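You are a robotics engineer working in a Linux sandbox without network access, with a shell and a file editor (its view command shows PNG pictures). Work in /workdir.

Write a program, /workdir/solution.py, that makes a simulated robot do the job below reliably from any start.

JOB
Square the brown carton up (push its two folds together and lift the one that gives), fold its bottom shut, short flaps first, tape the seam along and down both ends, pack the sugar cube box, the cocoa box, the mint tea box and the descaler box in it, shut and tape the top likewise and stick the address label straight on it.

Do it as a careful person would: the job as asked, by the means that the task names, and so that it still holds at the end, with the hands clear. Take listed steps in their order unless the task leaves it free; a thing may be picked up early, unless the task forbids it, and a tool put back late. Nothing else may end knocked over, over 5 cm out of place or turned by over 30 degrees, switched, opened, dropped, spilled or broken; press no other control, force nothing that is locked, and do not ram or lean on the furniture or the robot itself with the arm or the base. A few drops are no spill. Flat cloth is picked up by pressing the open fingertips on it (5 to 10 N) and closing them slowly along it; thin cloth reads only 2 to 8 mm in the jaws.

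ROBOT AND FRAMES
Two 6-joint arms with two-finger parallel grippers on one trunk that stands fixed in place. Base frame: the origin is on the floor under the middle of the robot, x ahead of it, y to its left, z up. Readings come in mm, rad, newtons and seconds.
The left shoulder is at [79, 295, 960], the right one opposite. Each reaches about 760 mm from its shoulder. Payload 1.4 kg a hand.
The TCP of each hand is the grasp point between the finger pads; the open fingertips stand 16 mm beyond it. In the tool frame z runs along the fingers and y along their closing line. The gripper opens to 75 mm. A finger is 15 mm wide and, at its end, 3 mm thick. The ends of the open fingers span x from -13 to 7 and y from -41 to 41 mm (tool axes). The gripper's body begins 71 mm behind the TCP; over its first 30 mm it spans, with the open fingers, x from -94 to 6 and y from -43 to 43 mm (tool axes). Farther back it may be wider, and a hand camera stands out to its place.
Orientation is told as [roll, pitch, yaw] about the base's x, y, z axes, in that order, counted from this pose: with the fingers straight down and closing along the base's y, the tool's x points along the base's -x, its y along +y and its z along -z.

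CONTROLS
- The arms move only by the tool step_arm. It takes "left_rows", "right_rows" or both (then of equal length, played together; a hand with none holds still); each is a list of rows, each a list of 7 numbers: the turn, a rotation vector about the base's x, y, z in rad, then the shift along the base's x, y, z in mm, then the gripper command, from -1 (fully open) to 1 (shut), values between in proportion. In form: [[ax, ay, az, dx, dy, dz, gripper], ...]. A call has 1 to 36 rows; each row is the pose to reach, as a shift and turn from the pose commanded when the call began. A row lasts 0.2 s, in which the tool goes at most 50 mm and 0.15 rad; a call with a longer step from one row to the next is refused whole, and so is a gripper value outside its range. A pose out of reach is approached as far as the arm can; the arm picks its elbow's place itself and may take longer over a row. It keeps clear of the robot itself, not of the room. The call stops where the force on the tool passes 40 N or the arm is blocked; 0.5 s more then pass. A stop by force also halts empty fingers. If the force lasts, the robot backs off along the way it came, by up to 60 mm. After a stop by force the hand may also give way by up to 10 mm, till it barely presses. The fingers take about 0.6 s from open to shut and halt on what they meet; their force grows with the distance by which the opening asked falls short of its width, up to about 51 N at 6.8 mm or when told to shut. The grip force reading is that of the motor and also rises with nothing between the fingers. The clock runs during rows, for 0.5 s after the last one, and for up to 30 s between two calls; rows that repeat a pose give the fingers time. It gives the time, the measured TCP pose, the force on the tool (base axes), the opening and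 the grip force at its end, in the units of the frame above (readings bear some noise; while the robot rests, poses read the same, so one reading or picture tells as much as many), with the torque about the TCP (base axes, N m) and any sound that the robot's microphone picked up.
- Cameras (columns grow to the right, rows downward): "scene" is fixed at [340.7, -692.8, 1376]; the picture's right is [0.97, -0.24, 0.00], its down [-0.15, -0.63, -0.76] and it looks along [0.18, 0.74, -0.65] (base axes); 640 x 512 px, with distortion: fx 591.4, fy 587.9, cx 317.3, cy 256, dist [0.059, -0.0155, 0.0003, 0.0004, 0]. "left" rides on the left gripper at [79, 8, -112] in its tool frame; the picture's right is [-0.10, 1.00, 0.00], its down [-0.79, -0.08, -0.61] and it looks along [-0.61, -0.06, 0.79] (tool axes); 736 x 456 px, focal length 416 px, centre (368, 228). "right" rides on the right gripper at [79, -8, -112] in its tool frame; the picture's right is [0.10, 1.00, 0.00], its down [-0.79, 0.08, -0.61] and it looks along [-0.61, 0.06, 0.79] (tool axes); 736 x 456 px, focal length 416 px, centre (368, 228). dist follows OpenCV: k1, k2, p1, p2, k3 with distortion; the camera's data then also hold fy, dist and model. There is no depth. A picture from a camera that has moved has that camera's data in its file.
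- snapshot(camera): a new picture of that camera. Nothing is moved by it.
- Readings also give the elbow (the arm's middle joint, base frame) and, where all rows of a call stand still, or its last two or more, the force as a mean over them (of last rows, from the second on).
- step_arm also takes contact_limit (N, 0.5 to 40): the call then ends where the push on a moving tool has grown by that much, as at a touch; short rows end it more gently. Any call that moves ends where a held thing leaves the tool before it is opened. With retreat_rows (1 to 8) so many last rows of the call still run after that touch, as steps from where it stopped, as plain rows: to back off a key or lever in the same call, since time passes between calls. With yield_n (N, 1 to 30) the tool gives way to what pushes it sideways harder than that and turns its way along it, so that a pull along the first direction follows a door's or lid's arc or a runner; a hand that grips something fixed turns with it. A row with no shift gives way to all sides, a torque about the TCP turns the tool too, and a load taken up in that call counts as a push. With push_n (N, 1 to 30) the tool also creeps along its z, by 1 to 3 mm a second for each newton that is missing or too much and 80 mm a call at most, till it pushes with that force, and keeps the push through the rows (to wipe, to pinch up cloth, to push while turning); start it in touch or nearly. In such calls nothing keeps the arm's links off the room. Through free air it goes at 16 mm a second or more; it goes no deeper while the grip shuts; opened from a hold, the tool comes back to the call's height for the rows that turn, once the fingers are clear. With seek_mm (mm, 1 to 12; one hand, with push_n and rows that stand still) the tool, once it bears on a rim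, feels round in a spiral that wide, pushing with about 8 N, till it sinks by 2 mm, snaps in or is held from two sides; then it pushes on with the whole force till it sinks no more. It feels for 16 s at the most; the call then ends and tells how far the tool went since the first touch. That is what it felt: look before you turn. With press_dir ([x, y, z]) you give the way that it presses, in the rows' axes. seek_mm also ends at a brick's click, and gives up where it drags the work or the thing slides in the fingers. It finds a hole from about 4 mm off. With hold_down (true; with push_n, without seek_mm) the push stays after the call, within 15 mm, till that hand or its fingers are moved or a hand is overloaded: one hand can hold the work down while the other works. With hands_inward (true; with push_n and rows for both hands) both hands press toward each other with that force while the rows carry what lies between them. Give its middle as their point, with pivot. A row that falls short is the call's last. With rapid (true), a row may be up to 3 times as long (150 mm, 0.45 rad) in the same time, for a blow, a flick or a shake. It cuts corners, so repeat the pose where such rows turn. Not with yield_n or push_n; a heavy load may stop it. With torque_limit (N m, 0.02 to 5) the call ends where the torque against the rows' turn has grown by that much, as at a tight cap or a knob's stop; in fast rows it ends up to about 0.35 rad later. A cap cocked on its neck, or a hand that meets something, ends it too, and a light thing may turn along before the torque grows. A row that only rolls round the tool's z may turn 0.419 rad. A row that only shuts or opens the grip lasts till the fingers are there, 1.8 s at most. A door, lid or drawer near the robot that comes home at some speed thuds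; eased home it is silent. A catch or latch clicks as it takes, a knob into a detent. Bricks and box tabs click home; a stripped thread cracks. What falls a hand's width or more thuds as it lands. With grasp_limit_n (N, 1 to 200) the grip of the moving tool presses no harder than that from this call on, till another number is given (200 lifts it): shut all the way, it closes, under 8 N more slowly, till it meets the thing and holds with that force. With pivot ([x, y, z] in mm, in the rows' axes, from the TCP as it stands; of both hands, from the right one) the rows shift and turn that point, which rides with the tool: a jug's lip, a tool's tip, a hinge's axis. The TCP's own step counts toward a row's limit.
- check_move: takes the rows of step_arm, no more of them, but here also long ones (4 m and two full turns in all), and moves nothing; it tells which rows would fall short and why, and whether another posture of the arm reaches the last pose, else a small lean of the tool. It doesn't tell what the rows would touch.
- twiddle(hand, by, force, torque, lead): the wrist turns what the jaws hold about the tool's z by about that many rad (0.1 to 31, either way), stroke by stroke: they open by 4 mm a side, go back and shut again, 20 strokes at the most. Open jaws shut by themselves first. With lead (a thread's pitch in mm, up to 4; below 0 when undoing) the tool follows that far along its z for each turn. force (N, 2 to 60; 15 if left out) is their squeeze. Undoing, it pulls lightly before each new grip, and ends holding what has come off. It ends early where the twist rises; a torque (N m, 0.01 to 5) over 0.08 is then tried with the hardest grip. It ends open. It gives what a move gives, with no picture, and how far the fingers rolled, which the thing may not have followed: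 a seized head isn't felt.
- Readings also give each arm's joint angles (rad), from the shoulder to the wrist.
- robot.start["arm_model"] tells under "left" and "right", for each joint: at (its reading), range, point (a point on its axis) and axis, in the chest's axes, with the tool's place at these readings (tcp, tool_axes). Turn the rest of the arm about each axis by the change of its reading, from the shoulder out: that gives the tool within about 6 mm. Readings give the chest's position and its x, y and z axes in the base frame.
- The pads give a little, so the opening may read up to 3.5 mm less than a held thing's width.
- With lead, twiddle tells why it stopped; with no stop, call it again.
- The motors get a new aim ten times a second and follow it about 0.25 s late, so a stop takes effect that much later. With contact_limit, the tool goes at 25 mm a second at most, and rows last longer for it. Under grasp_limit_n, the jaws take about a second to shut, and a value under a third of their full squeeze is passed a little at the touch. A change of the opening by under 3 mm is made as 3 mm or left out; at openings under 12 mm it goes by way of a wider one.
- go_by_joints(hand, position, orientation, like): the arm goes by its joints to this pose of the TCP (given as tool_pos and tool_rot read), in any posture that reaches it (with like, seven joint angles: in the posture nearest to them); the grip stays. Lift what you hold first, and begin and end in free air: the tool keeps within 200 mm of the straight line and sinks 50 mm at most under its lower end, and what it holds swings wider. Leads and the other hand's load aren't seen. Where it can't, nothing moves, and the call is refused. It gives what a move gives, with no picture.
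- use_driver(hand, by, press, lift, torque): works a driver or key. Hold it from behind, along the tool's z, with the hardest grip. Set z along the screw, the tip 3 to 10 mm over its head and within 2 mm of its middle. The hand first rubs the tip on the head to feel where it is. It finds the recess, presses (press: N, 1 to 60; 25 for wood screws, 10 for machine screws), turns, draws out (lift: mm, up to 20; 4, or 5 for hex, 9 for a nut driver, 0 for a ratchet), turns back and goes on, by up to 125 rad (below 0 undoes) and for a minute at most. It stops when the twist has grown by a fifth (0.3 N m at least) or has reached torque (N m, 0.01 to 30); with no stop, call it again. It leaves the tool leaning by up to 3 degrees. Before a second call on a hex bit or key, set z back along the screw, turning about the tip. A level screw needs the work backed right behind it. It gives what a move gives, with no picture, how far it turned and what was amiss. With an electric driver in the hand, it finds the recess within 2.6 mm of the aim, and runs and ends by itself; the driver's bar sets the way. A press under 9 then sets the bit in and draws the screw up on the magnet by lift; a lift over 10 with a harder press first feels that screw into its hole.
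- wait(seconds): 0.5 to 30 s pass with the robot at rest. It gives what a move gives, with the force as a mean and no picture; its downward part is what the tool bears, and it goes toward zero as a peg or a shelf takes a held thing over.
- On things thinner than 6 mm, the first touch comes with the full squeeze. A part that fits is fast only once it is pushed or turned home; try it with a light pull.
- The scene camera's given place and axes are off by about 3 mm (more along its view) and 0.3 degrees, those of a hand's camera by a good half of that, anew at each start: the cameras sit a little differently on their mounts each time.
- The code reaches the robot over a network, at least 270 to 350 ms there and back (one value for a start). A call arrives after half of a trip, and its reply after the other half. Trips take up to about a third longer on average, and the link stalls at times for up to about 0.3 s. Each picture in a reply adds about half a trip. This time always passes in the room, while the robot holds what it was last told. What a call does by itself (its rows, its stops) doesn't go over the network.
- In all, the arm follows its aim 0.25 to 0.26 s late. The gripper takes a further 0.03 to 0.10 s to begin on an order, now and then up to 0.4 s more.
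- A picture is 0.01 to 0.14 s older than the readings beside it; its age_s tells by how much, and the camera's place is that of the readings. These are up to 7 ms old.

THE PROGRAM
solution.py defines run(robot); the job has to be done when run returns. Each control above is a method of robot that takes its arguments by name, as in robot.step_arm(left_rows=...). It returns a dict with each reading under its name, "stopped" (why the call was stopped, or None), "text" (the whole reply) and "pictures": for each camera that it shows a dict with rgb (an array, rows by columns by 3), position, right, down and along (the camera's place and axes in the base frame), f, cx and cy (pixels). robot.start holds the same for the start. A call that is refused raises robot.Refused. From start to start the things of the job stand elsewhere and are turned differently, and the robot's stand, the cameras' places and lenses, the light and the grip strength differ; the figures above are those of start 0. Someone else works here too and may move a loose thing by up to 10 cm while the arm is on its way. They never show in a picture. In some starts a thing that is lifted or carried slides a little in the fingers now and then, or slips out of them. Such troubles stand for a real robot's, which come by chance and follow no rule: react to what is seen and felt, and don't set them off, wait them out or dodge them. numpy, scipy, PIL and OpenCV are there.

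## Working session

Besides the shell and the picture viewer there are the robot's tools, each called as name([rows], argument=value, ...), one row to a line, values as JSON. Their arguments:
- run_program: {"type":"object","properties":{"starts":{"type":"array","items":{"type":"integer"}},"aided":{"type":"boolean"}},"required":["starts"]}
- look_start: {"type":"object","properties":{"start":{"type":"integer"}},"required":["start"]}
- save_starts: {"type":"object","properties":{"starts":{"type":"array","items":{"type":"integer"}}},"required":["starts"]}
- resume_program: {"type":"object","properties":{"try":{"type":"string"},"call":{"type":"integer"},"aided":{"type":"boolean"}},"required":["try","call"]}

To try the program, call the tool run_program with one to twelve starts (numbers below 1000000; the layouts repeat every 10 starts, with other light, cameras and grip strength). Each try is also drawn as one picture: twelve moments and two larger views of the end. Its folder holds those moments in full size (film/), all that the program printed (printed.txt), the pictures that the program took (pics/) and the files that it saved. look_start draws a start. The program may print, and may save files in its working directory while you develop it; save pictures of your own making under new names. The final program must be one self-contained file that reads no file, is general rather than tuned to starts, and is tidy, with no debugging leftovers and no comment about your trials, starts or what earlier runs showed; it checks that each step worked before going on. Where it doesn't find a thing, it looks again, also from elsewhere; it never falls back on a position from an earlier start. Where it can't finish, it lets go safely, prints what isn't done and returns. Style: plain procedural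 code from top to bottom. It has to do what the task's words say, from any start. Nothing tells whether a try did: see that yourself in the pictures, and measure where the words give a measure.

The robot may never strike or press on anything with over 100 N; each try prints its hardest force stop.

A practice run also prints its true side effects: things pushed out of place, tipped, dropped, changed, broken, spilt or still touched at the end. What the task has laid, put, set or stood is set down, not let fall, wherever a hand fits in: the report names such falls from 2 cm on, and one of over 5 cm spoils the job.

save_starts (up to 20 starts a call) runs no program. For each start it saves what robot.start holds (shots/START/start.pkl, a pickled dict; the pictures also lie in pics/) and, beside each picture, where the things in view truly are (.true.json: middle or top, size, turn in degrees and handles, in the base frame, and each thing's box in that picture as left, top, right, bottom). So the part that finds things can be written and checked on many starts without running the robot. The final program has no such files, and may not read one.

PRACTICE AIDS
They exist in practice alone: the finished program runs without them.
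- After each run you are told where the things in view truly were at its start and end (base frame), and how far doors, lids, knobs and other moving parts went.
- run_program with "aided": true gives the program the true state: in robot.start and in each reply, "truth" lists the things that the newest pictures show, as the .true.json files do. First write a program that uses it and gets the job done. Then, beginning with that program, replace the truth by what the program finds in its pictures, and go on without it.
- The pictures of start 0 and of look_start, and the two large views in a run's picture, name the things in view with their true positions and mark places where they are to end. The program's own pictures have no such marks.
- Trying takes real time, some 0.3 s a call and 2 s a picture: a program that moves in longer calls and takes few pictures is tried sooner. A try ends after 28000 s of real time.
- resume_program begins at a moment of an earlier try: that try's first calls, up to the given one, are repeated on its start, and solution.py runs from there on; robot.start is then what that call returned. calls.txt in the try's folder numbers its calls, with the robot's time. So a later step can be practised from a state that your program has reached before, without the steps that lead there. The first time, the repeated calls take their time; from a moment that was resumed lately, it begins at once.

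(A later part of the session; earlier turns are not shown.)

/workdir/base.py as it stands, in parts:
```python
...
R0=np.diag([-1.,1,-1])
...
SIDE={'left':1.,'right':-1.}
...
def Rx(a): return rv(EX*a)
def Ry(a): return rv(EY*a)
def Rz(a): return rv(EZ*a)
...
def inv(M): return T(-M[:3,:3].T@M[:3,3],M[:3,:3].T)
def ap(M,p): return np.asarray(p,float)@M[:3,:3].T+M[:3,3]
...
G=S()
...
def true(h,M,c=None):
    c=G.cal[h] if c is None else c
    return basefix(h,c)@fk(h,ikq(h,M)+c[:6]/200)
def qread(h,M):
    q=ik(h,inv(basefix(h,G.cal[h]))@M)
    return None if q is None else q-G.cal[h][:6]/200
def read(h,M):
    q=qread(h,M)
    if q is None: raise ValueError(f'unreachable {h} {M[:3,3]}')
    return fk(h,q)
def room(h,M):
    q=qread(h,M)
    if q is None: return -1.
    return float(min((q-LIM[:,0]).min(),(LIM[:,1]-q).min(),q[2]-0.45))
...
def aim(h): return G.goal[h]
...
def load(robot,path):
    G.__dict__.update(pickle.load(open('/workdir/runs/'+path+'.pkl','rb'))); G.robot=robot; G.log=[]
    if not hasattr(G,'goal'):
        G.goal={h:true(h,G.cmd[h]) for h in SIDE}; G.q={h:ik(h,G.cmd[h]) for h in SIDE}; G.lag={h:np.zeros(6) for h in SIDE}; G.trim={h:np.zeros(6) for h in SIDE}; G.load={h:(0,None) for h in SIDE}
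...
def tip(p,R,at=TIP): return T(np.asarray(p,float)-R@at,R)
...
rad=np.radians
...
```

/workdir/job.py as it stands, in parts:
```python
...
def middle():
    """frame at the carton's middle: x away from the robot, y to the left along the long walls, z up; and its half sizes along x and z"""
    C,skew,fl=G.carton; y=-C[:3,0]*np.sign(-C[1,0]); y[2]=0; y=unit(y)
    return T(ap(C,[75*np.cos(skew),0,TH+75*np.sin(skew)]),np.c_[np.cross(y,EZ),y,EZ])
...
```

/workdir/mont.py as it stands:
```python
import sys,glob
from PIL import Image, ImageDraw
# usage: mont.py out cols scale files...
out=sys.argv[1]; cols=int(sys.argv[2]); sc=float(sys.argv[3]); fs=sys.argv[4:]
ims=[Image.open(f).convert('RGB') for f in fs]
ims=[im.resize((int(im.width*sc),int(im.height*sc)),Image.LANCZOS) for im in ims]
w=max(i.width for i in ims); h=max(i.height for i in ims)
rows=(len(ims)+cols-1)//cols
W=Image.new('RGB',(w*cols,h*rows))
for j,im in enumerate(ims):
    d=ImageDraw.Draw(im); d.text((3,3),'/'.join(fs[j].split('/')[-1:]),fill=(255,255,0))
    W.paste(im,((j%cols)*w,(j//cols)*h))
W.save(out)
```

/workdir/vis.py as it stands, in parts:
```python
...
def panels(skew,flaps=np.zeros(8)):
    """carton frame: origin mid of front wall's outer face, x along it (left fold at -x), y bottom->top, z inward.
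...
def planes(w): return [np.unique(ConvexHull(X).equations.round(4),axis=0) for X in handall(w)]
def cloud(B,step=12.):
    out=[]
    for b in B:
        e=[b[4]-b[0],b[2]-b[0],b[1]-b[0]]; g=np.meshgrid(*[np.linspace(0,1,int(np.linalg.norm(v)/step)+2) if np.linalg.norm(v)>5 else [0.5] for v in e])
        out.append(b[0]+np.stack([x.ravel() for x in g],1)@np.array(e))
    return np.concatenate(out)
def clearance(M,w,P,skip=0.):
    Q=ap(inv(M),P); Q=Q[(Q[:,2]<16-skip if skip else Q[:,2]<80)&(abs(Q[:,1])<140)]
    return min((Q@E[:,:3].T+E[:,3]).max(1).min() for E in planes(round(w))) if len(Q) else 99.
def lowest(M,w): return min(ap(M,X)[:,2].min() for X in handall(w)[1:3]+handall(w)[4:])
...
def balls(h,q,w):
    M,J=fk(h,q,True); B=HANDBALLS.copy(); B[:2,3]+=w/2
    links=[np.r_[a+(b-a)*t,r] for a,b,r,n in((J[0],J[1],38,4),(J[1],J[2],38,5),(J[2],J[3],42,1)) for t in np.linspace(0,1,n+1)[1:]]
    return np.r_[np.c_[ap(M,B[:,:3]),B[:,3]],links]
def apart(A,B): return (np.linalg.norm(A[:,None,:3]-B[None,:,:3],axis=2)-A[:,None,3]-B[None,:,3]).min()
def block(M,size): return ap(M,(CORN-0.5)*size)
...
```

```bash
cd /workdir; cat vis.py; cat aid.py
```

```text
TH=3.2
CORN=np.array([(a,b,c) for a in(0,1) for b in(0,1) for c in(0,1)],float)
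EDG=np.array([(i,j) for i in range(8) for j in range(i+1,8) if bin(i^j).count('1')==1])
def slab(o,a,b,c): return o+CORN@np.array([a,b,c])
def panels(skew,flaps=np.zeros(8)):
    """carton frame: origin mid of front wall's outer face, x along it (left fold at -x), y bottom->top, z inward.
    flaps: bottom front,right,back,left then top"""
    d=np.array([np.cos(skew),0,np.sin(skew)])*150
    c=[np.array([-105,0,TH]),np.array([105,0,TH])]; c+=[c[1]+d,c[0]+d]
    out=[]; fl=[[],[]]
    for i in range(4):
        a,b=c[i],c[(i+1)%4]; e=unit(b-a); n=np.array([e[2],0,-e[0]]); hh=47. if i%2 else 50.5
        out.append(slab(a-EY*hh,b-a,EY*2*hh,n*TH))
        for k,s in enumerate((-1,1)):
            f=flaps[4*k+i]; v=EY*s*np.cos(f)-n*np.sin(f); m=n*np.cos(f)+EY*s*np.sin(f)
            fl[k].append(slab(a+e*3+EY*s*hh+n*TH/2-m*TH/2,b-a-6*e,v*76.3,m*TH))
    return np.array(out+fl[0]+fl[1])
def proj(p,X,C=None):
    Q=ap(inv(p['pose'] if C is None else C),X); z=np.maximum(Q[...,2],5); x=Q[...,0]/z; y=Q[...,1]/z
    if 'dist' in p:
        k1,k2,p1,p2,k3=p['dist']; r=np.minimum(x*x+y*y,1.5); g=1+r*(k1+r*(k2+r*k3))
        x,y=x*g+2*p1*x*y+p2*(r+2*x*x),y*g+p1*(r+2*y*y)+2*p2*x*y
    return np.stack([x*p['f']+p['cx']-PIXOFF,y*p.get('fy',p['f'])+p['cy']-PIXOFF],-1)
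PIXOFF=0.5
def sample(img,u): 
    return cv2.remap(img,u[...,0].astype('f4').reshape(len(u),-1),u[...,1].astype('f4').reshape(len(u),-1),cv2.INTER_LINEAR,borderMode=cv2.BORDER_REPLICATE).reshape(u.shape[:-1]+img.shape[2:])
def brown(p):
    a=cv2.GaussianBlur(p['rgb'].astype('f4'),(0,0),0.7); return a[...,0]-a[...,2]
def outline(p,B,C=None,step=8.,valid=None):
    H,W=p['rgb'].shape[:2]; U=proj(p,B,C); m=np.zeros((2*H,2*W),'u1')
    for u in U: cv2.fillConvexPoly(m,cv2.convexHull(np.clip((u*2+0.5)*4,-1e5,1e5).astype('i4')),1,shift=2)
    idx=[]
    for k,b in enumerate(B):
        for i,j in EDG:
            n=int(np.linalg.norm(b[i]-b[j])/step)
            idx+=[(k*8+i,k*8+j,(t+0.5)/n) for t in range(n)]
    idx=np.array(idx); I,J,t=idx[:,0].astype(int),idx[:,1].astype(int),idx[:,2:]
    V=B.reshape(-1,3); X=V[I]*(1-t)+V[J]*t; u=proj(p,X,C); d=proj(p,X+(V[J]-V[I])*0.01,C)-u
    n=np.c_[d[:,1],-d[:,0]]/np.maximum(np.linalg.norm(d,axis=1,keepdims=True),1e-9)
    def ins(o): q=np.round((u+n*o)*2+0.5).astype(int); return m[np.clip(q[:,1],0,2*H-1),np.clip(q[:,0],0,2*W-1)]>0
    a=ins(0.7)|ins(3)|ins(6); b=ins(-0.7)|ins(-3)|ins(-6); n[a]*=-1
    keep=(a!=b)&(u[:,0]>4)&(u[:,0]<W-5)&(u[:,1]>4)&(u[:,1]<H-5)
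    if valid is not None: keep&=valid[np.clip(u[:,1].astype(int),0,H-1),np.clip(u[:,0].astype(int),0,W-1)]
    return I[keep],J[keep],t[keep],u[keep],n[keep]
def edges(F,u,n,rad,valid=None,thr=4):
    o=np.arange(-rad-1,rad+1.1,0.5); pr=sample(F,u[:,None]+n[:,None]*o[None,:,None])
    g=(pr[:,:-4]-pr[:,4:]); o=o[2:-2]
    k=np.clip((g*(1-0.3*abs(o)/rad)).argmax(1),1,len(o)-2); i=np.arange(len(u))
    a,b,c=g[i,k-1],g[i,k],g[i,k+1]; off=o[k]+0.25*np.clip((a-c)/np.minimum(a-2*b+c,-1e-6),-2,2)
    e=u+n*off[:,None]; ok=b>thr
    if valid is not None: ok&=valid[np.clip(e[:,1].astype(int),0,F.shape[0]-1),np.clip(e[:,0].astype(int),0,F.shape[1]-1)]
    return e,ok
def draw(p,B,C=None,col=(0,255,0),img=None):
    img=p['rgb'].copy() if img is None else img
    for u in proj(p,B,C):
        for i,j in EDG: cv2.line(img,tuple((u[i]*4).astype(int).clip(-9999,9999).tolist()),tuple((u[j]*4).astype(int).clip(-9999,9999).tolist()),col,1,cv2.LINE_AA,2)
    return img

FINGER=np.array([(7,0,16),(-13,0,16),(7,3.5,16),(-13,3.5,16),(7,0,-71),(7,23,-62),(7,23,-71),(7,6,-8),(-62,0,-48),(-62,0,-71),(-62,23,-62),(-62,23,-71)],float)
def handparts(w):
    out=[]
    for s in(1,-1):
        f=FINGER*[1,s,1]+[0,s*w/2,0]; out.append(f)
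        out.append(slab(np.array([-96,s*w/2,-72.]),EX*60,EY*s*24,EZ*22))
        out.append(slab(np.array([-36,s*(w/2+23),-80.]),EX*44,EY*-s*62,EZ*18))
    out.append(slab(np.array([-94,-43,-101.]),EX*100,EY*86,EZ*30))
    out.append(slab(np.array([-76,-32,-240.]),EX*64,EY*64,EZ*140))
    return out
def paint(m,p,X,C=None):
    if ap(inv(p['pose'] if C is None else C),X)[:,2].min()>15:
        cv2.fillConvexPoly(m,cv2.convexHull(np.clip(proj(p,X,C),-5e3,5e3).astype('i4')),1)
def fingerfree(p,grow=12):
    m=np.zeros(p['rgb'].shape[:2],'u1')
    for X in handparts(p['width'])[:-1]: paint(m,p,X,p['mount'])
    return cv2.dilate(m,np.ones((2*grow+1,2*grow+1),'u1'))==0
def backproj(p,u,z):
    K=np.array([[p['f'],0,p['cx']-PIXOFF],[0,p.get('fy',p['f']),p['cy']-PIXOFF],[0,0,1]])
    x=cv2.undistortPoints(np.asarray(u,float).reshape(-1,1,2),K,np.array(p.get('dist',np.zeros(5)),float))[:,0]
    d=np.c_[x,np.ones(len(x))]@p['pose'][:3,:3].T; o=p['pose'][:3,3]
    return o+d*((z-o[2])/d[:,2])[:,None]
def topview(p,z,x0,x1,y0,y1,s=0.5):
    X,Y=np.meshgrid(np.arange(x0,x1,1/s),np.arange(y0,y1,1/s))
    u=proj(p,np.stack([X,Y,X*0+z],-1)).astype('f4')
    return cv2.remap(p['rgb'],u[...,0],u[...,1],cv2.INTER_LINEAR)
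def iscard(rgb):
    a=cv2.GaussianBlur(rgb.astype('f4'),(0,0),1); R,Gr,B=a.transpose(2,0,1); s=R+Gr+B+1
    return ((R-B)/s>0.08)&((R-B)/s<0.29)&((Gr-B)/(R-B+1e-3)>0.33)&((Gr-B)/(R-B+1e-3)<0.75)&(R-B>10)
FLAT=panels(np.radians(2.2))
def fitpose(p,B,C,rads,valid=None):
    F=brown(p); V=B.reshape(-1,3); x=np.zeros(6)
    for rad in rads:
        I,J,t,u,n=outline(p,B,C@dT(x),valid=valid)
        if len(u)<20: return C,np.eye(6),0.
        e,ok=edges(F,u,n,rad,valid,6); X=V[I]*(1-t)+V[J]*t
        f=lambda x: np.r_[((proj(p,X,C@dT(x))-e)*n).sum(1)[ok],x*0.01*rad]
        s=least_squares(f,x,loss='cauchy',f_scale=rad/4); x=s.x
    return C@dT(x),s.jac.T@s.jac,(abs(f(x)[:-6])<1.2).sum()/len(u)
def find_flat(p):
    m=cv2.morphologyEx(iscard(topview(p,760,150,800,-500,400)).astype('u1'),cv2.MORPH_CLOSE,np.ones((5,5),'u1'))
    m=cv2.morphologyEx(m,cv2.MORPH_OPEN,np.ones((15,15),'u1'))
    c=max(cv2.findContours(m,cv2.RETR_EXTERNAL,cv2.CHAIN_APPROX_NONE)[0],key=cv2.contourArea)
    (cx,cy),(a,b),ang=cv2.minAreaRect(c); yaw=np.radians(ang+(90 if b>a else 0)); yaw=yaw%np.pi-np.pi
    TC=T([150+2*cx,-500+2*cy,750],Rz(yaw))@T([-75,0,0]); x=np.zeros(3); F=brown(p)
    pose=lambda x: TC@T([x[0],x[1],0],Rz(x[2]/200))
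    for rad in (12,6,3,2):
        I,J,t,u,n=outline(p,ap(pose(x),FLAT)); e,ok=edges(F,u,n,rad); V=FLAT.reshape(-1,3); X=V[I]*(1-t)+V[J]*t
        f=lambda x: ((proj(p,ap(pose(x),X))-e)*n).sum(1)[ok]
        x=least_squares(f,x,loss='cauchy',f_scale=rad/4).x
    return pose(x),(abs(f(x))<1.2).sum()/len(u)
HANDPTS=np.array([(0,40,16),(0,-40,16),(-94,60,-60),(-94,-60,-60),(100,0,-112),(-44,0,-240.)])
def okpose(h,q):
    P=ap(fk(h,q),HANDPTS)
    return P[:,2].min()>850 and P[:,0].max()<620 and P[:,0].min()>200 and (P[:,1]*SIDE[h]).min()>-250
PRIOR=np.r_[2.5,6,6,8,6,8, 10,5,4,1.5,3,1.5, 2,2,3,0.8,0.8,0.8]
def calib_views(h,TC,q0,n):
    rng=np.random.default_rng(1)
    P=ap(TC,[(u,w,5) for u,w in [(-105,-120),(-105,0),(-105,120),(75,125),(75,-125),(255,-125),(255,0),(255,125)]])
    cand=[]
    for k in range(20000):
        q=rng.uniform(LIM[:,0]+0.15,LIM[:,1]-0.15); q[0]=rng.uniform(-0.3,1.3); q[2]=rng.uniform(0.6,2.6)
        q[3]=rng.uniform(1.9,3.5)-q[1]-q[2]
        if abs(q[3])>1.4 or not okpose(h,q): continue
        C=fk(h,q)@CAM[h]; X=ap(inv(C),P)
        if X[:,2].min()<80 or X[:,2].mean()>420: continue
        u=X[:,:2]/X[:,2:]*416+[368,228]
        vis=(u[:,0]>15)&(u[:,0]<720)&(u[:,1]>15)&((u[:,1]<160)|((u[:,1]<340)&(u[:,0]>275)&(u[:,0]<445))|((u[:,1]<270)&(abs(u[:,0]-368)>260)))
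        if vis.sum()<5: continue
        J=[]
        for d in np.diag(PRIOR):
            E=inv(C)@basefix(h,d)@fk(h,q+d[:6]/200)@CAM[h]@dT(d[12:]); J.append(np.r_[ap(E,X.mean(0))-X.mean(0),lg(E[:3,:3])*100])
        cand.append((q,np.array(J)@np.array(J).T))
        if len(cand)>=80: break
    H=np.eye(18); pick=[]
    for k in range(n):
        i=max(range(len(cand)),key=lambda i:np.linalg.slogdet(H+cand[i][1])[1]); q,Hi=cand.pop(i); H=H+Hi; pick.append(q)
    out=[]
    while pick:
        q=pick.pop(int(np.argmin([abs(q-q0).max() for q in pick])))
        if all(okpose(h,q0+(q-q0)*t) for t in np.linspace(0.1,1,10)): out.append(q); q0=q
    return out
def adjust(obs,TC):
    """obs: (picture, camera pose in carton frame, information)"""
    Ls=[np.linalg.cholesky(np.linalg.inv(np.linalg.inv(H)+np.diag([.5,.5,.5,1,1,1])*(0.02 if p['name']=='scene' else 0.3))).T for p,C,H in obs]
    def f(x):
        c={'left':x[:18],'right':x[18:36],'scene':x[36:42]}; A=inv(TC@T([x[42],x[43],0],Rz(x[44]/200))); r=[]
        for (p,C,H),L in zip(obs,Ls):
            E=inv(C)@A@campose(p,c[p['name']]); r.append(L@np.r_[E[:3,3],lg(E[:3,:3])*200]*0.6)
        return np.concatenate(r+[x[:18]/PRIOR,x[18:36]/PRIOR,x[36:42]/[3,3,6,1,1,1],x[42:]/30])
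    s=least_squares(f,np.r_[G.cal['left'],G.cal['right'],G.scene,0,0,0],loss='soft_l1',f_scale=2,max_nfev=10); x=s.x
    G.cal={'left':x[:18],'right':x[18:36]}; G.scene=x[36:42]
    for h in SIDE: G.goal[h]=true(h,fk(h,G.q[h]))
    log('adjust rms',np.sqrt(np.mean(s.fun**2)).round(2),x[:18],x[18:36],x[36:])
    return TC@T([x[42],x[43],0],Rz(x[44]/200))
PARKQ=np.array([-0.9,0.0,1.7,1.2,1.57,0]); HOMEQ=np.array([0.3,0.2,1.5,1.2,1.57,0])
def park(*hs): jmove(**{h:true(h,fk(h,PARKQ)) for h in hs or SIDE})
def home(*hs): jmove(**{h:true(h,fk(h,HOMEQ)) for h in hs or SIDE})
def calibrate():
    park(); p=snap('scene'); TC,sc=find_flat(p); log('flat',TC[:3,3],np.degrees(lg(TC[:3,:3])),sc)
    C,H,sc=fitpose(p,FLAT,inv(TC)@p['pose'],(3,2)); obs=[(p,C,H)]
    for h in ('right','left'):
        home(h); scs=[]
        for k,q in enumerate(calib_views(h,TC,HOMEQ,12)):
            jmove(quiet=True,**{h:true(h,fk(h,q))}); p=snap(h)
            C,H,sc=fitpose(p,FLAT,inv(TC)@p['pose'],(50,30,15,8,4,3),fingerfree(p)); scs.append(round(sc,2))
            if sc>0.75:
                obs.append((p,C,H))
                if k<3: TC=adjust(obs,TC)
        log(h,scs); TC=adjust(obs,TC)
        home(h); park(h)
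    log('flat',TC[:3,3],np.degrees(lg(TC[:3,:3])))
    G.TC=TC
from scipy.spatial import ConvexHull
from functools import lru_cache
def handall(w):
    return handparts(w)+[slab(np.array([62,-24,-132.]),EX*36,EY*48,EZ*36),np.array([(x,y,z+dz) for x,z in((-12,-190),(70,-125)) for y in(-6,6) for dz in(-8,8)],float),slab(np.array([-84,-45,-290.]),EX*80,EY*90,EZ*90)]
@lru_cache(None)
def planes(w): return [np.unique(ConvexHull(X).equations.round(4),axis=0) for X in handall(w)]
def cloud(B,step=12.):
    out=[]
    for b in B:
        e=[b[4]-b[0],b[2]-b[0],b[1]-b[0]]; g=np.meshgrid(*[np.linspace(0,1,int(np.linalg.norm(v)/step)+2) if np.linalg.norm(v)>5 else [0.5] for v in e])
        out.append(b[0]+np.stack([x.ravel() for x in g],1)@np.array(e))
    return np.concatenate(out)
def clearance(M,w,P,skip=0.):
    Q=ap(inv(M),P); Q=Q[(Q[:,2]<16-skip if skip else Q[:,2]<80)&(abs(Q[:,1])<140)]
    return min((Q@E[:,:3].T+E[:,3]).max(1).min() for E in planes(round(w))) if len(Q) else 99.
def lowest(M,w): return min(ap(M,X)[:,2].min() for X in handall(w)[1:3]+handall(w)[4:])
HANDBALLS=np.array([(-3,0,0,12),(-22,0,-42,36),(-44,0,-85,62),(-44,0,-150,38),(-44,0,-205,42),(80,0,-114,28),(30,0,-158,14)],float)
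def balls(h,q,w):
    M,J=fk(h,q,True); B=HANDBALLS.copy(); B[:2,3]+=w/2
    links=[np.r_[a+(b-a)*t,r] for a,b,r,n in((J[0],J[1],38,4),(J[1],J[2],38,5),(J[2],J[3],42,1)) for t in np.linspace(0,1,n+1)[1:]]
    return np.r_[np.c_[ap(M,B[:,:3]),B[:,3]],links]
def apart(A,B): return (np.linalg.norm(A[:,None,:3]-B[None,:,:3],axis=2)-A[:,None,3]-B[None,:,3]).min()
def block(M,size): return ap(M,(CORN-0.5)*size)
def obstacles(*without):
    B=[block(*t) for n,t in G.things.items() if n not in without]
    if 'carton' not in without: B+=list(ap(G.carton[0],panels(*G.carton[1:])))
    return cloud(B)
def free(h,q,w,P,load=None):
    M=true(h,fk(h,q)); B=balls(h,q,w)[7:]
    d=min(clearance(M,w,P),lowest(M,w)-750,apart(B,np.c_[P[::5],np.zeros(len(P[::5]))]))
    if load is not None:
        L=np.c_[ap(M,load[:,:3]),load[:,3]]; d=min(d,apart(L,np.c_[P[::2],np.zeros(len(P[::2]))]),(L[:,2]-L[:,3]).min()-745)
    return d
def travel(grips={},without=(),**goals):
    P=obstacles(*without); w={h:max(width(h),(1-grips.get(h,1))*37.5) for h in SIDE}
    def score(way):
        worst=99.
        for a,b in zip(way,way[1:]):
            n=int(max(abs(b[h]-a[h]).max() for h in SIDE)/0.07)+2
            for t in np.linspace(0,1,n+1)[1:]:
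                q={h:a[h]+(b[h]-a[h])*t for h in SIDE}
                worst=min(worst,apart(*[balls(h,q[h],w[h]) for h in SIDE])-5,*[free(h,q[h],w[h],P,G.bulk[h]) for h in goals])
                if worst<best[0]: return worst
        return worst
    def raised(Ms,dz):
        out=dict(G.q)
        for h,M in Ms.items():
            q=qread(h,M)
            if dz:
                opts=[shift(M,EZ*dz)]+[shift(M,EZ*dz*k+unit(np.r_[[60,300*SIDE[h]]-M[:2,3],0])*r) for k,r in((1,50),(0.8,100),(0.5,50))]
                q=next((qread(h,N) for N in opts if room(h,N)>0.05),HOMEQ)
            out[h]=q
        return out
    for h,M in goals.items(): assert room(h,M)>0,(h,qread(h,M))
    now={h:aim(h) for h in goals}; best=(-999,None); ends=raised(goals,0); homeq={**G.q,**{h:HOMEQ for h in goals}}
    need=min(25,0.9*score([ends,ends]),0.9*score([dict(G.q)]*2))
    vias=[[]]+[[raised(now,a)]*(a>0)+[raised(goals,b)]*(b>0) for a,b in((0,70),(70,0),(70,70),(0,140),(70,140),(140,70),(140,140),(200,200))]+[[raised(now,a),homeq,raised(goals,a)] for a in(70,160)]
    for k,via in enumerate(vias):
        way=[dict(G.q)]+via+[ends]; s=score(way)
        if s>best[0]: best=(s,way,k)
        if s>=need: break
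    log('travel',list(goals),'via',best[2],'clear %.0f need %.0f'%(best[0],need)); paths={h:[] for h in goals}
    for a,b in zip(best[1],best[1][1:]):
        n=2
        while True:
            Q={h:[true(h,fk(h,a[h]+(b[h]-a[h])*i/n)) for i in range(n+1)] for h in goals}
            if max(nsteps(x,y,42,0.13) for p in Q.values() for x,y in zip(p,p[1:]))==1: break
            n+=1+n//6
        for h in goals: paths[h]+=Q[h][1:]
    return play(paths,grips,True)
G.things={}; G.bulk={h:None for h in SIDE}
NAMES=['front','right','back','left']
def truth_carton(prev=None):
    t={k.replace('brown carton','').strip():v for k,v in G.truth.items() if k.startswith('brown carton')}
    C,skew,fl=prev or G.carton; fl=fl.copy()
    for n in ('left wall','right wall'):
        if n in t: skew=rad(t[n]['now'])
    if 'back wall' in t: skew=np.pi-rad(t['back wall']['now'])
    keys=['','right wall','back wall','left wall']+[f'{n} {e} flap' for e in('bottom','top') for n in NAMES]
    for i,k in enumerate(keys[4:]):
        if k in t: fl[i]=rad(t[k]['now'])
    P=panels(skew,fl).mean(1); idx=[i for i,k in enumerate(keys) if k in t]
    A=P[idx]; B=np.array([t[keys[i]]['centre'] for i in idx])
    R,_=Rot.align_vectors(B-B.mean(0),A-A.mean(0)); C=T(B.mean(0)-R.apply(A.mean(0)),R.as_matrix())
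    return (C,skew,fl),len(idx),abs(ap(C,A)-B).max()
def report(tag=''):
    (C,skew,fl),n,e=truth_carton(); mid=ap(C,[75*np.cos(skew),0,TH+75*np.sin(skew)])
    log('   TRUE',tag,'mid',mid,'u',C[:3,0]*100,'w',C[:3,1]*100,'skew %.0f'%np.degrees(skew),'flaps',np.degrees(fl).round(),n,round(e,1))
    return C,skew,fl
def peek(tag='',cam='scene'):
    snap(cam); G.carton=report(tag); tell('leaflet','gun','feeder'); note(G.truth.values())
def note(ts):
    for t in ts:
        n=t['name']
        if not n.startswith('brown carton') or 'leaflet' in n:
            if 'size' in t and 'centre' in t and 'leaflet' not in n: G.things[n]=(T(t['centre'],Rz(rad(t.get('yaw',0)))),np.array(t['size'],float))
```

```bash
cd /workdir; cat job.py; cat exp.py; cat dry.py; cat mk.sh last.sh pics.sh; cat an.py
```

```text
def hand(az,tilt,roll=0.): return Rz(az)@Ry(-tilt)@Rz(roll)@R0
def yawof(v): return np.arctan2(v[1],v[0])
def choose(h,make,options,need=0.12):
    best=None
    for o in options:
        Ms=make(o); m=min(room(h,M) for M in Ms)
        if m>=need: return Ms
        if best is None or m>best[0]: best=(m,Ms)
    log('LOW MARGIN',h,best[0]); return best[1]
def open_folds(goal):
    C=G.carton[0]; lean={}
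    def finger(h,C,u,z,tilt,F=(0,0)):
        s=SIDE[h]; edge=np.array([-3,-s*3.3,16])
        M=tip(ap(C,[u,0,z]),C[:3,:3]@Rz(np.pi/2)@Rx(-s*tilt)@Ry(-lean[h])@R0,edge)
        return press(h,M,C[:3,0]*F[0]*s-EZ*F[1],edge)
    def edge(h): return ap(inv(C),tipof(h,np.array([-3,-3.3*SIDE[h],16])))[::2]
    def span(): return np.linalg.norm(edge('left')-edge('right'))
    def leanfor(h,*pts):
        for lean[h] in np.arange(0,0.9,0.05):
            if min(room(h,finger(h,*p)) for p in pts)>0.15: break
        return lean[h]
    late=leanfor('right',(goal,130,150,0,(5,3)),(goal,200,150,0))
    leanfor('left',(C,-118,2,.3),(C,-118,90,.3),(goal,-107,2,.35),(goal,-135,60,.4)); early=leanfor('right',(C,268,3,.25),(C,268,90,.25))
    travel(left=finger('left',C,-115,90,.3),right=finger('right',C,265,90,.25),grips={'left':1,'right':1})
    move(left=finger('left',C,-115,14,.3),right=finger('right',C,265,14,.25),v=15); settle('left','right')
    zl=2+10*lean['left']
    move(left=finger('left',C,-112,zl,.3,(0,3)),right=finger('right',C,262,2+10*lean['right'],.25,(0,3)),v=4)
    floor=edge('right')[1]; log('table',edge('left'),edge('right'))
    zr=floor+6
    move(right=finger('right',C,262,zr,.25),v=4); settle('right',tol=0.7,n=4)
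    def both(F,lift=0): return dict(left=finger('left',C,-105,zl,.3,(F,3)),right=finger('right',C,255-lift*lift/500,zr+lift,.25,(F,F*lift/360)))
    move(**both(5),v=6); log('touch',edge('left'),edge('right'),span())
    move(**both(20),v=12,hold=1); before=span(); log('pushed',edge('left'),edge('right'),span())
    move(**both(20,20),v=5,hold=1); log('lift',edge('left'),edge('right'),span())
    move(**both(20,42),v=5,hold=1); log('lift',edge('left'),edge('right'),span())
    def arc(deg,F,t,tilt,low):
        lean['right']=early+(late-early)*t; a=rad(deg); D=interp(C,goal,t); p=np.array([107+150*np.cos(a),1+150*np.sin(a)-low]); d=unit(p+[105,0])
        return dict(left=finger('left',D,-105,zl,.3+0.1*t,(F*d[0]+2*(0<t),0)),right=finger('right',D,*p,tilt,F*d))
    for w in ((25,10,0,.2,0),(35,7,0,.1,0),(45,6,.3,0,2),(55,6,1,0,5),(70,5,1,0,10),(84,5,1,0,14)):
        move(**arc(*w),v=10,quiet=True); C0=C; C=interp(C,goal,w[2]); log(w[0],edge('left'),edge('right'),force('left'),force('right')); C=C0
    peek('held'); way=[arc(*w) for w in ((65,2,1,0,10),(50,1,1,0,8),(38,0,1,0,6),(32,0,1,0,3))]; U=goal[:3,0]
    move(**{h:[w[h] for w in way] for h in SIDE},v=12)
    move(left=[shift(aim('left'),-U*15+EZ*3),shift(aim('left'),-U*25+EZ*150)],right=[shift(aim('right'),U*15+EZ*5),shift(aim('right'),U*15+EZ*90)],v=15)
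def overbend(amax):
    C,skew,_=G.carton; U=C[:3,0]; W=C[:3,1]; az=yawof(W)
    L=[tip(ap(C,p),hand(az-0.3,0.85,-np.pi/2)) for p in((30,-165,55),(30,-135,14),(30,-112,8),(30,-112,3))]
    def arc(t):
        R=Rz(az)@Rx(0.1)@Ry(-t)@R0; out=[]
        for a in np.r_[skew-0.25,np.linspace(skew,amax,10)]:
            lip=np.clip(np.pi/2-a,0,0.3)/0.3; n=np.array([np.sin(a),0,-np.cos(a)]); e=np.array([np.cos(a),0,np.sin(a)])
            p=np.array([105,-15,TH])+(e*150+[6,0,-20])*lip+(e*128+n*6)*(1-lip)
            out.append((tip(ap(C,p),R),C[:3,:3]@-n*np.clip((a-skew)*5,0,4)))
        return out
    t=next(t for t in np.arange(0.1,0.9,0.05) if min(room('right',M) for M,F in arc(t))>0.12); A=arc(t)
    first=shift(A[1][0],U*20)
    travel(left=L[0],right=shift(first,EZ*60),grips={'left':1,'right':1}); move(left=L[1],right=first,v=12); settle('left')
    move(left=L[2:],v=6); move(left=press('left',L[3],-EZ*9),v=12,hold=2); log('pin',ap(inv(C),tipof('left')))
    way=[press('right',M,F) for M,F in A[1:]]
    move(right=way[:5],v=10,hold=1); peek('mid')
    move(right=way[5:],v=10,hold=2); peek('held'); wait(20); peek('held'); log('push',ap(inv(C),tipof('right')),ap(inv(C),tipof('left')))
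    back=[M for M,F in A[:3:-1]]
    move(right=back+[shift(back[-1],U*20+EZ*60)],v=12)
    move(left=[L[2],L[1],L[0]],v=12)

def middle():
    """frame at the carton's middle: x away from the robot, y to the left along the long walls, z up; and its half sizes along x and z"""
    C,skew,fl=G.carton; y=-C[:3,0]*np.sign(-C[1,0]); y[2]=0; y=unit(y)
    return T(ap(C,[75*np.cos(skew),0,TH+75*np.sin(skew)]),np.c_[np.cross(y,EZ),y,EZ])
def tumble(place,high,low,grab):
    M=middle(); N=T([place[0],place[1],750+high],Ry(np.pi/2))
    def held(h,M,out=0.,F=0.,back=0.):
        s=SIDE[h]; R=M[:3,:3]@Ry(psi-back-np.pi)@Rx(-s*(np.pi/2-beta))@Rz(s*np.pi/2)@R0
        P=tip(ap(M,[grab[0],s*(108+out),grab[1]]),R,np.array([7,0,16.]))
        return press(h,P,-M[:3,1]*s*F) if F else P
    def carried(t):
        A=interp(M,N,t); a=t*np.pi/2
        A[2,3]=750+low*np.cos(a)+high*np.sin(a)+18; return A
    way=[shift(M,EZ*18)]+[carried(t) for t in np.linspace(0.1,1,10)]+[shift(N,-EZ*4)]; best=-9
    for psi in rad([95,100,105,110]):
        for beta in rad([30,35,40]):
            m=min(room(h,P) for h in SIDE for P in [held(h,A,0,10) for A in way[::2]+way[-2:]]+[held(h,M,40),held(h,M),held(h,N,15)])
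            if m>best: best,keep=m,(psi,beta)
    psi,beta=keep; log('tumble',np.degrees(keep),best)
    travel(**{h:held(h,M,35) for h in SIDE},grips={h:gap(45) for h in SIDE})
    move(**{h:held(h,M,10) for h in SIDE},v=15); settle('left','right')
    move(**{h:held(h,M,0) for h in SIDE},v=4); move(**{h:held(h,M,0,10) for h in SIDE},v=8,hold=2); peek('clamped')
    move(**{h:[held(h,A,0,10) for A in way[:6]] for h in SIDE},v=12); peek('half')
    move(**{h:[held(h,A,0,10) for A in way[6:-1]] for h in SIDE},v=12); peek('turned')
    move(**{h:held(h,way[-1],0,10) for h in SIDE},v=4,hold=2); peek('down')
    move(**{h:[held(h,way[-1]),held(h,N,15),held(h,N,45,0,0.5)] for h in SIDE},v=12)
def run(robot):
    load(robot,'032_start2/st_bent'); peek()
    tumble((435,-35),127,78,(0,30)); peek('rest'); save('stand')
import os,sys,re
os.makedirs('/workdir/tmp/dry',exist_ok=True); src=open('/workdir/solution.py').read(); os.chdir('/workdir/tmp/dry')
exec(src)
class Mock:
    def __init__(s): s.start={}; s.P=None
    def reply(s):
        r={'text':'','stopped':None,'clock':0}
        for h in SIDE:
            M=s.P[h]; r.update({h+'_tool_pos':M[:3,3].copy(),h+'_tool_rot':rpy(M[:3,:3]),h+'_wrist_force':[0,0,0],h+'_gripper_width':(1-G.grip[h])*37.5,h+'_grasp_force':0})
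        return r
    def step_arm(s,left_rows=None,right_rows=None,**k):
        s.P=dict(G.cmd)
        for h,rows in (('left',left_rows),('right',right_rows)):
            if rows:
                for x in rows:
                    s.P[h]=T(G.cmd[h][:3,3]+x[3:6],rv(x[:3])@G.cmd[h][:3,:3]); m=margin(h,s.P[h])
                    if m<s.worst[0]: s.worst=(m,h,G.n,ik(h,s.P[h]))
        return s.reply()
    def wait(s,seconds): return s.reply()
    def go_by_joints(s,hand,position,orientation): s.P[hand]=T(position,Rof(orientation)); return s.reply()
def peek(*a,**k): pass
def snap(*a,**k): pass
def save(*a): pass
def settle(*a,**k): pass
m=Mock(); m.worst=(9,)
run(m); print('dry ok, calls',G.n,'worst',m.worst); os.system('grep MARGIN dbg.txt | head -5')
cat base.py vis.py aid.py job.py exp.py > solution.py
D=$(ls -dt runs/*/ | head -1); echo $D; cut -c1-${1:-260} $D/dbg.txt
D=$(ls -dt runs/*/ | head -1); python3 mont.py tmp/m.png ${1:-3} ${2:-0.8} $D/pics/*.png
exec(open('/workdir/base.py').read()); exec(open('/workdir/vis.py').read())
from PIL import Image
def L(run): return pickle.load(open(f'/workdir/runs/{run}/log.pkl','rb'))
def grid(ims,cols,out='/workdir/tmp/m.png'):
    h=max(i.shape[0] for i in ims); w=max(i.shape[1] for i in ims); rows=(len(ims)+cols-1)//cols
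    W=np.zeros((h*rows,w*cols,3),'u1')
    for j,i in enumerate(ims): W[j//cols*h:j//cols*h+i.shape[0],j%cols*w:j%cols*w+i.shape[1]]=i
    Image.fromarray(W).save(out)
def gam(i,g=0.6): return (255*(i/255.)**g).astype('u1')
```

View /workdir/start0/pics/000_scene.png

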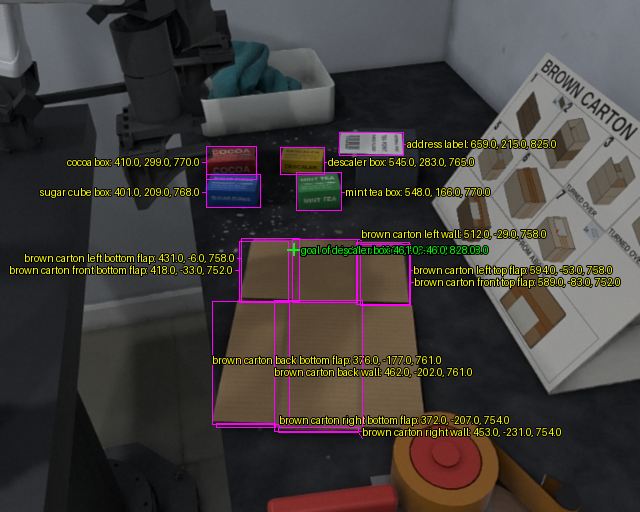

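```bash
cd /workdir; ls runs | tail -8; ls runs/033_start2 runs/033_start2/film; cat runs/033_start2/printed.txt | head -30; cat start0/pics/000_scene.true.json 2>/dev/null | head -c 3000; ls shots/0 shots/0/pics
```

```text
026_start2
027_start2
028_start2
029_start2
030_start2
031_start2
032_start2
033_start2
runs/033_start2:
calls.txt
dbg.txt
film
film.png
pics
printed.txt
solution.py
st_stand.pkl

runs/033_start2/film:
00_134s.png
01_141s.png
02_160s.png
03_181s.png
04_191s.png
05_192s.png
06_204s.png
07_211s.png
08_216s.png
09_220s.png
10_227s.png
11_228s.png
SAVED stand call 108
shots/0:
pics
start.pkl

shots/0/pics:
000_left.json
000_left.png
000_left.true.json
000_right.json
000_right.png
000_right.true.json
000_scene.json
000_scene.png
000_scene.true.json
```

View /workdir/runs/033_start2/film.png

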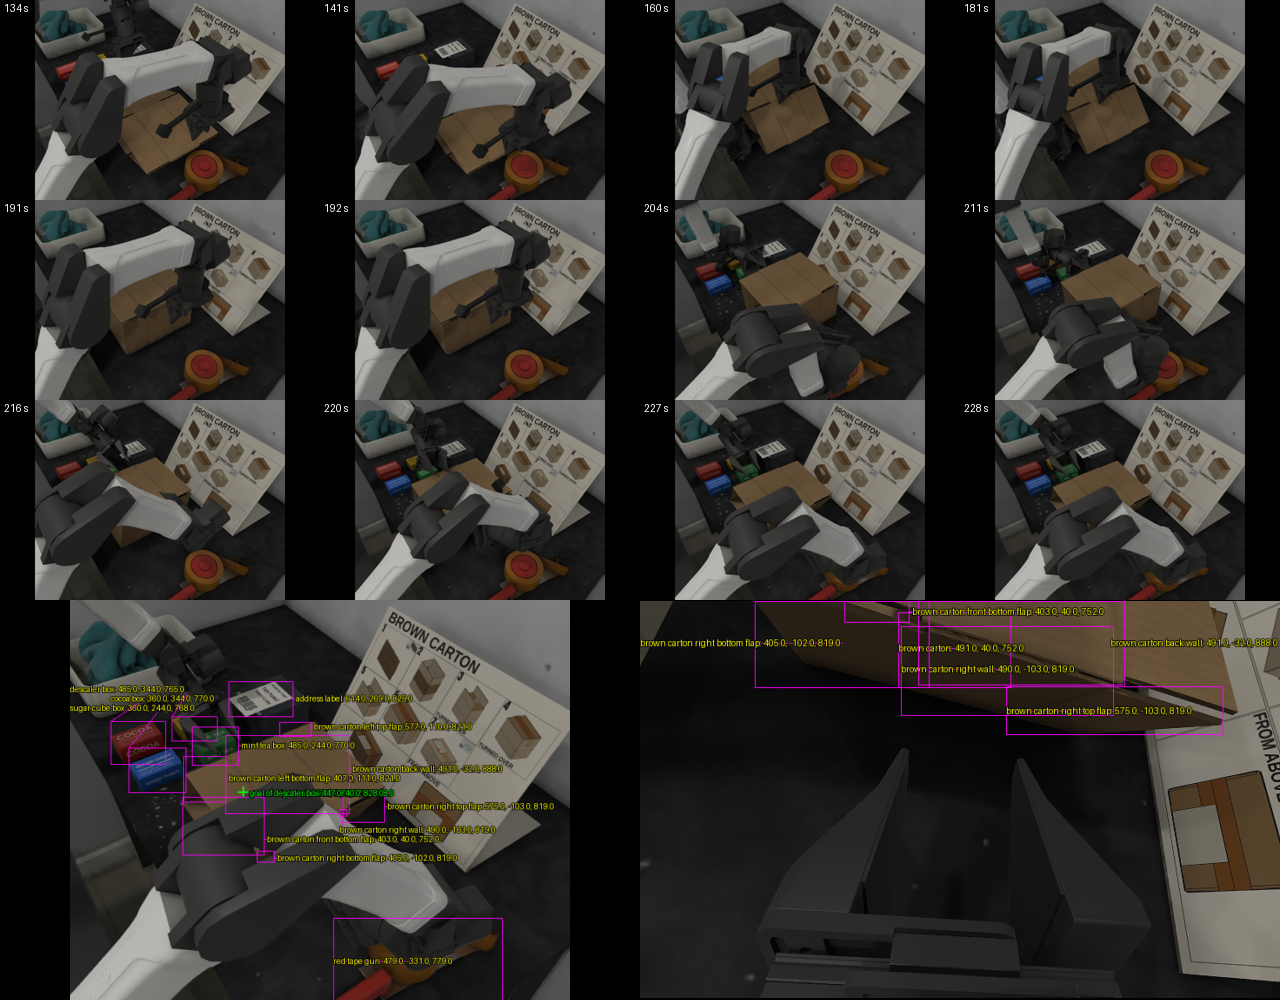

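```bash
cd /workdir; python3 -c "
import json
t=json.load(open('shots/0/pics/000_scene.true.json'))
for x in (t if isinstance(t,list) else t.values()): print(x)
" | cut -c1-420; ls tmp | head -50
```

```text
0.0
[{'name': 'brown carton', 'centre': [504.0, -58.0, 752.0], 'size': [210.0, 101.0, 4.0], 'yaw': -106.0, 'tilt': 0, 'foot_top_z': [750.0, 753.0]}, {'name': 'sugar cube box', 'centre': [401.0, 209.0, 768.0], 'size': [88.0, 52.0, 36.0], 'yaw': -18.0, 'tilt': 0, 'foot_top_z': [750.0, 786.0], 'box': [206, 174, 260, 207]}, {'name': 'brown carton inside', 'top': [461.0, -46.0, 828.0], 'size': [198.0, 138.0], 'yaw': -106.0}, 
cal1.pkl
dry
job_old1.py
layouts.pkl
m.png
m2.png
mask_left.png
mask_right.png
scenes0.png
scenes1.png
scenes2.png
```

```bash
cd /workdir; cat runs/033_start2/dbg.txt | cut -c1-250
```

```text
   TRUE  mid [492.  -32.1 828.7] u [  -2.7 -100.    -0.2] w [100.   -2.7  -0.1] skew 92 flaps [-0. -0.  0. -0.  0. -0.  0. -0.] 11 0.6
tumble [105.  30.] 0.21708904203611223
travel ['left', 'right'] via 7 clear -5 need -5
#95 t=204.9 L [495.6 105.4 859. ] e=[ 1.9  2.2 -0.2] r=[-0.2  0.3  0.8] F=[-1.8  1.1  4.5] w=45.3/0.1; R [ 485.2 -166.9  860. ] e=[-1.3  0.4  0.9] r=[-0.   0.  -0.2] F=[ 2.  -2.1 -1. ] w=45.0/0.1; 
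   settled 2 ('left', array([ 0.6, -0.2, -0.6])) ('right', array([-0.4,  0.6, -0.3]))
#98 t=208.7 L [494.4  94.3 859.1] e=[ 1.   1.1 -0.1] r=[ 0.1  0.1 -0. ] F=[-0.7  2.   2.8] w=45.3/0.1; R [ 488.3 -159.4  857.3] e=[ 1.6 -2.  -1.9] r=[-0.2 -0.3 -0.6] F=[ 1.  -0.2  0.4] w=45.0/0.6; 
#99 t=210.9 L [492.1  91.3 860. ] e=[19.2 23.  -1.9] r=[0.5 0.  5.5] F=[ 0.1 10.4 -0.5] w=45.6/0.1; R [ 485.5 -156.6  857.6] e=[ 16.6 -25.3  -3.2] r=[-0.6 -0.6 -5.8] F=[  0.2 -11.    1.1] w=45.0/0.0; 
   TRUE clamped mid [522.  -33.  828.7] u [  5.5 -99.8  -0.2] w [99.8  5.5 -0.2] skew 89 flaps [-0. -0.  2. -0.  0. -0.  0. -0.] 8 0.6
#101 t=215.7 L [470.9  70.7 942.1] e=[ 1.4  3.3 -1.6] r=[-0.1  0.5  0.5] F=[-2.7 -0.8 -2.4] w=45.3/0.0; R [ 471.6 -137.7  942.1] e=[ 2.7 -4.3 -1.6] r=[-1.2 -0.9 -1. ] F=[-6.7  1.6  1. ] w=45.0/0.0; 
   TRUE half mid [487.5 -13.6 827.5] u [  -0.6 -100.    -0.1] w [100.   -0.6   0.2] skew 79 flaps [ 1.  0.  1. -0.  0. -0.  0. -0.] 10 0.7
#103 t=220.0 L [462.7  67.9 925.1] e=[ 5.5 -0.3 18.6] r=[-2.5 -2.   0.4] F=[-4.7 -1.   3.5] w=45.6/0.2; R [ 465.1 -138.8  918.7] e=[ 5.2 -2.2 13.9] r=[ 1.2 -3.2 -0.3] F=[-2.6  0.6  3.9] w=45.0/0.0; 
   TRUE turned mid [487.3 -15.2 826.9] u [  -0.6 -100.     0.2] w [100.   -0.6  -0. ] skew 77 flaps [ 1.  0.  1. -0.  0. -0.  0. -0.] 8 0.7
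#105 t=223.0 L [463.4  66.9 922.5] e=[ 6.  -1.4 37.9] r=[-6.3 -2.5  0.4] F=[-1.4  1.7  9.2] w=45.3/0.0; R [ 466.8 -141.5  915.9] e=[ 7.  -4.9 33.1] r=[ 4.3 -2.8 -1.7] F=[-5.  -4.  10.1] w=44.7/0.0; 
   TRUE down mid [488.  -16.2 826.5] u [  -0.1 -100.    -0.1] w [100.   -0.1  -0. ] skew 76 flaps [ 1.  0.  1. -0.  0. -0.  0. -0.] 8 0.6
#107 t=227.1 L [462.9 134.8 875.7] e=[-1.6 -0.6 -3.2] r=[ 0.3  0.9 -0. ] F=[ 4.9  0.5 -2.4] w=45.3/0.1; R [ 464.8 -205.3  875.2] e=[ 0.3  0.1 -3.7] r=[-0.4 -0.3  0.2] F=[ 4.3 -1.7 -1.9] w=45.0/0.1; 
   TRUE rest mid [491.1   3.9 820. ] u [  -0.8 -100.    -0.1] w [100.   -0.8   0.1] skew 62 flaps [ 1.  0.  1. -0.  0. -0.  0. -0.] 9 0.9
```

```bash
cd /workdir; cat > t.py <<'E'
exec(open('an.py').read()); exec(open('job.py').read())
G.__dict__.update(pickle.load(open('runs/032_start2/st_bent.pkl','rb')))
print(G.carton[0],np.degrees(G.carton[1]),np.degrees(G.carton[2]))
M=middle(); print(M)
P=cloud(ap(G.carton[0],panels(*G.carton[1:])),6)
def held(h,M,psi,beta,roll,out,grab=(0,30)):
    s=SIDE[h]; R=M[:3,:3]@Ry(psi-np.pi)@Rx(-s*(np.pi/2-beta))@Rz(s*roll)@R0
    return tip(ap(M,[grab[0],s*(108+out),grab[1]]),R,np.array([7,0,16.]))
for h in SIDE:
  for out in (35,0):
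    H=held(h,M,rad(105),rad(35),np.pi/2,out); print(h,out,H[:3,3],H[:3,:3].T*100,clearance(H,45,P,10),room(h,H))
    Q=ap(inv(H),P)
    print([round((Q@E[:,:3].T+E[:,3]).max(1).min()) for E in planes(45)])
E
python3 t.py
```

```text
[[ -0.    1.    0.  491.9]
 [ -1.   -0.   -0.  -35.2]
 [ -0.   -0.    1.  750.5]
 [  0.    0.    0.    1. ]] 92.4 [-0. -0.  0. -0.  0. -0.  0.  0.]
[[  1.    0.    0.  492. ]
 [ -0.    1.    0.  -32.2]
 [  0.    0.    1.  828.6]
 [  0.    0.    0.    1. ]]
left 35 [493.  128.  859.5] [[-80.6 -55.2  21.2]
 [-25.9   0.7 -96.6]
 [ 53.2 -83.4 -14.8]] 47.60290080411599 0.2781893690546333
[26, 81, 70, 24, 81, 70, 76, 101, 65, 48, 169]
left 0 [492.   93.  859.5] [[-80.6 -55.2  21.2]
 [-25.9   0.7 -96.6]
 [ 53.2 -83.4 -14.8]] 12.091612856015217 0.24787063965685596
[1, 56, 44, 0, 56, 44, 51, 76, 36, 32, 140]
right 35 [ 484.4 -192.1  859.5] [[-77.6  59.5  21.2]
 [ 25.9  -0.7  96.6]
 [ 57.6  80.4 -14.8]] 49.088676953091024 0.4452165687391707
[27, 82, 71, 26, 81, 70, 76, 100, 70, 49, 174]
right 0 [ 485.3 -157.1  859.5] [[-77.6  59.5  21.2]
 [ 25.9  -0.7  96.6]
 [ 57.6  80.4 -14.8]] 16.98104079836378 0.38095637029505425
[3, 58, 46, 1, 56, 46, 52, 76, 41, 34, 145]
```

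```bash
cd /workdir; cat >> t.py <<'E'
print('start')
for h in SIDE:
    H=aim(h); print(h,H[:3,3],H[:3,2]*100,'carton',clearance(H,0,P),clearance(H,45,P),'things',{n[:5]:round(clearance(H,45,cloud([block(*t)]))) for n,t in G.things.items()})
    B=balls(h,G.q[h],45)[7:]; print(apart(B,np.c_[P[::5],np.zeros(len(P[::5]))]))
print('arms',apart(*[balls(h,G.q[h],45) for h in SIDE]))
print('end')
for h in SIDE:
    H=held(h,M,rad(105),rad(30),np.pi/2,35); print(h,H[:3,3],H[:3,2]*100,'carton',clearance(H,45,P),'things',{n[:5]:round(clearance(H,45,cloud([block(*t)]))) for n,t in G.things.items()},lowest(H,45))
    B=balls(h,qread(h,H),45)[7:]; print(apart(B,np.c_[P[::5],np.zeros(len(P[::5]))]))
print(G.things)
E
python3 t.py | tail -32
```

```text
 [ 57.6  80.4 -14.8]] 16.98104079836378 0.38095637029505425
[3, 58, 46, 1, 56, 46, 52, 76, 41, 34, 145]
start
left [315.6 -54.7 816.5] [ 71.1 -24.3 -66. ] carton 46.892412560691355 44.392412560691355 things {'sugar': 160, 'cocoa': 255, 'mint ': 202, 'desca': 299, 'addre': 322, 'red t': 115}
148.32128348042332
right [ 466.8 -225.2  947.9] [ 10.3   9.6 -99. ] carton 80.61135882627775 65.04465429946089 things {'sugar': 99, 'cocoa': 99, 'mint ': 99, 'desca': 99, 'addre': 99, 'red t': 99}
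197.78173777169619
arms 170.0694830967949
end
left [494.4 128.2 859.1] [ 45.9 -87.9 -12.9] carton 24.971554198363933 things {'sugar': 49, 'cocoa': 46, 'mint ': 14, 'desca': 34, 'addre': 14, 'red t': 99} 799.1711684632514
172.00176144312084
right [ 485.8 -192.4  859.1] [ 50.6  85.3 -12.9] carton 26.947815816701677 things {'sugar': 99, 'cocoa': 99, 'mint ': 99, 'desca': 99, 'addre': 99, 'red t': -5} 799.1711684632514
174.72959084773953
{'sugar cube box': (array([[  1.,   0.,   0., 360.],
       [  0.,   1.,   0., 244.],
       [  0.,   0.,   1., 768.],
       [  0.,   0.,   0.,   1.]]), array([88., 52., 36.])), 'cocoa box': (array([[  1.,   0.,   0., 360.],
       [  0.,   1.,   0., 344.],
       [  0.,   0.,   1., 770.],
       [  0.,   0.,   0.,   1.]]), array([90., 50., 40.])), 'mint tea box': (array([[  1.,   0.,   0., 485.],
       [  0.,   1.,   0., 244.],
       [  0.,   0.,   1., 770.],
       [  0.,   0.,   0.,   1.]]), array([75., 54., 40.])), 'descaler box': (array([[  1.,   0.,   0., 485.],
       [  0.,   1.,   0., 344.],
       [  0.,   0.,   1., 765.],
       [  0.,   0.,   0.,   1.]]), array([80., 46., 30.])), 'address label': (array([[  0.,   1.,   0., 614.],
       [ -1.,   0.,   0., 269.],
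       [  0.,   0.,   1., 825.],
       [  0.,   0.,   0.,   1.]]), array([ 76., 114.,   0.])), 'red tape gun': (array([[   1.,    0.,    0.,  479.],
       [   0.,    1.,    0., -331.],
       [   0.,    0.,    1.,  779.],
       [   0.,    0.,    0.,    1.]]), array([307., 125.,  58.]))}
```

```bash
cd /workdir; python3 mont.py tmp/m.png 2 1.0 runs/033_start2/film/05_192s.png runs/033_start2/film/06_204s.png runs/033_start2/film/07_211s.png runs/033_start2/film/08_216s.png
```

```text
(no output)
```

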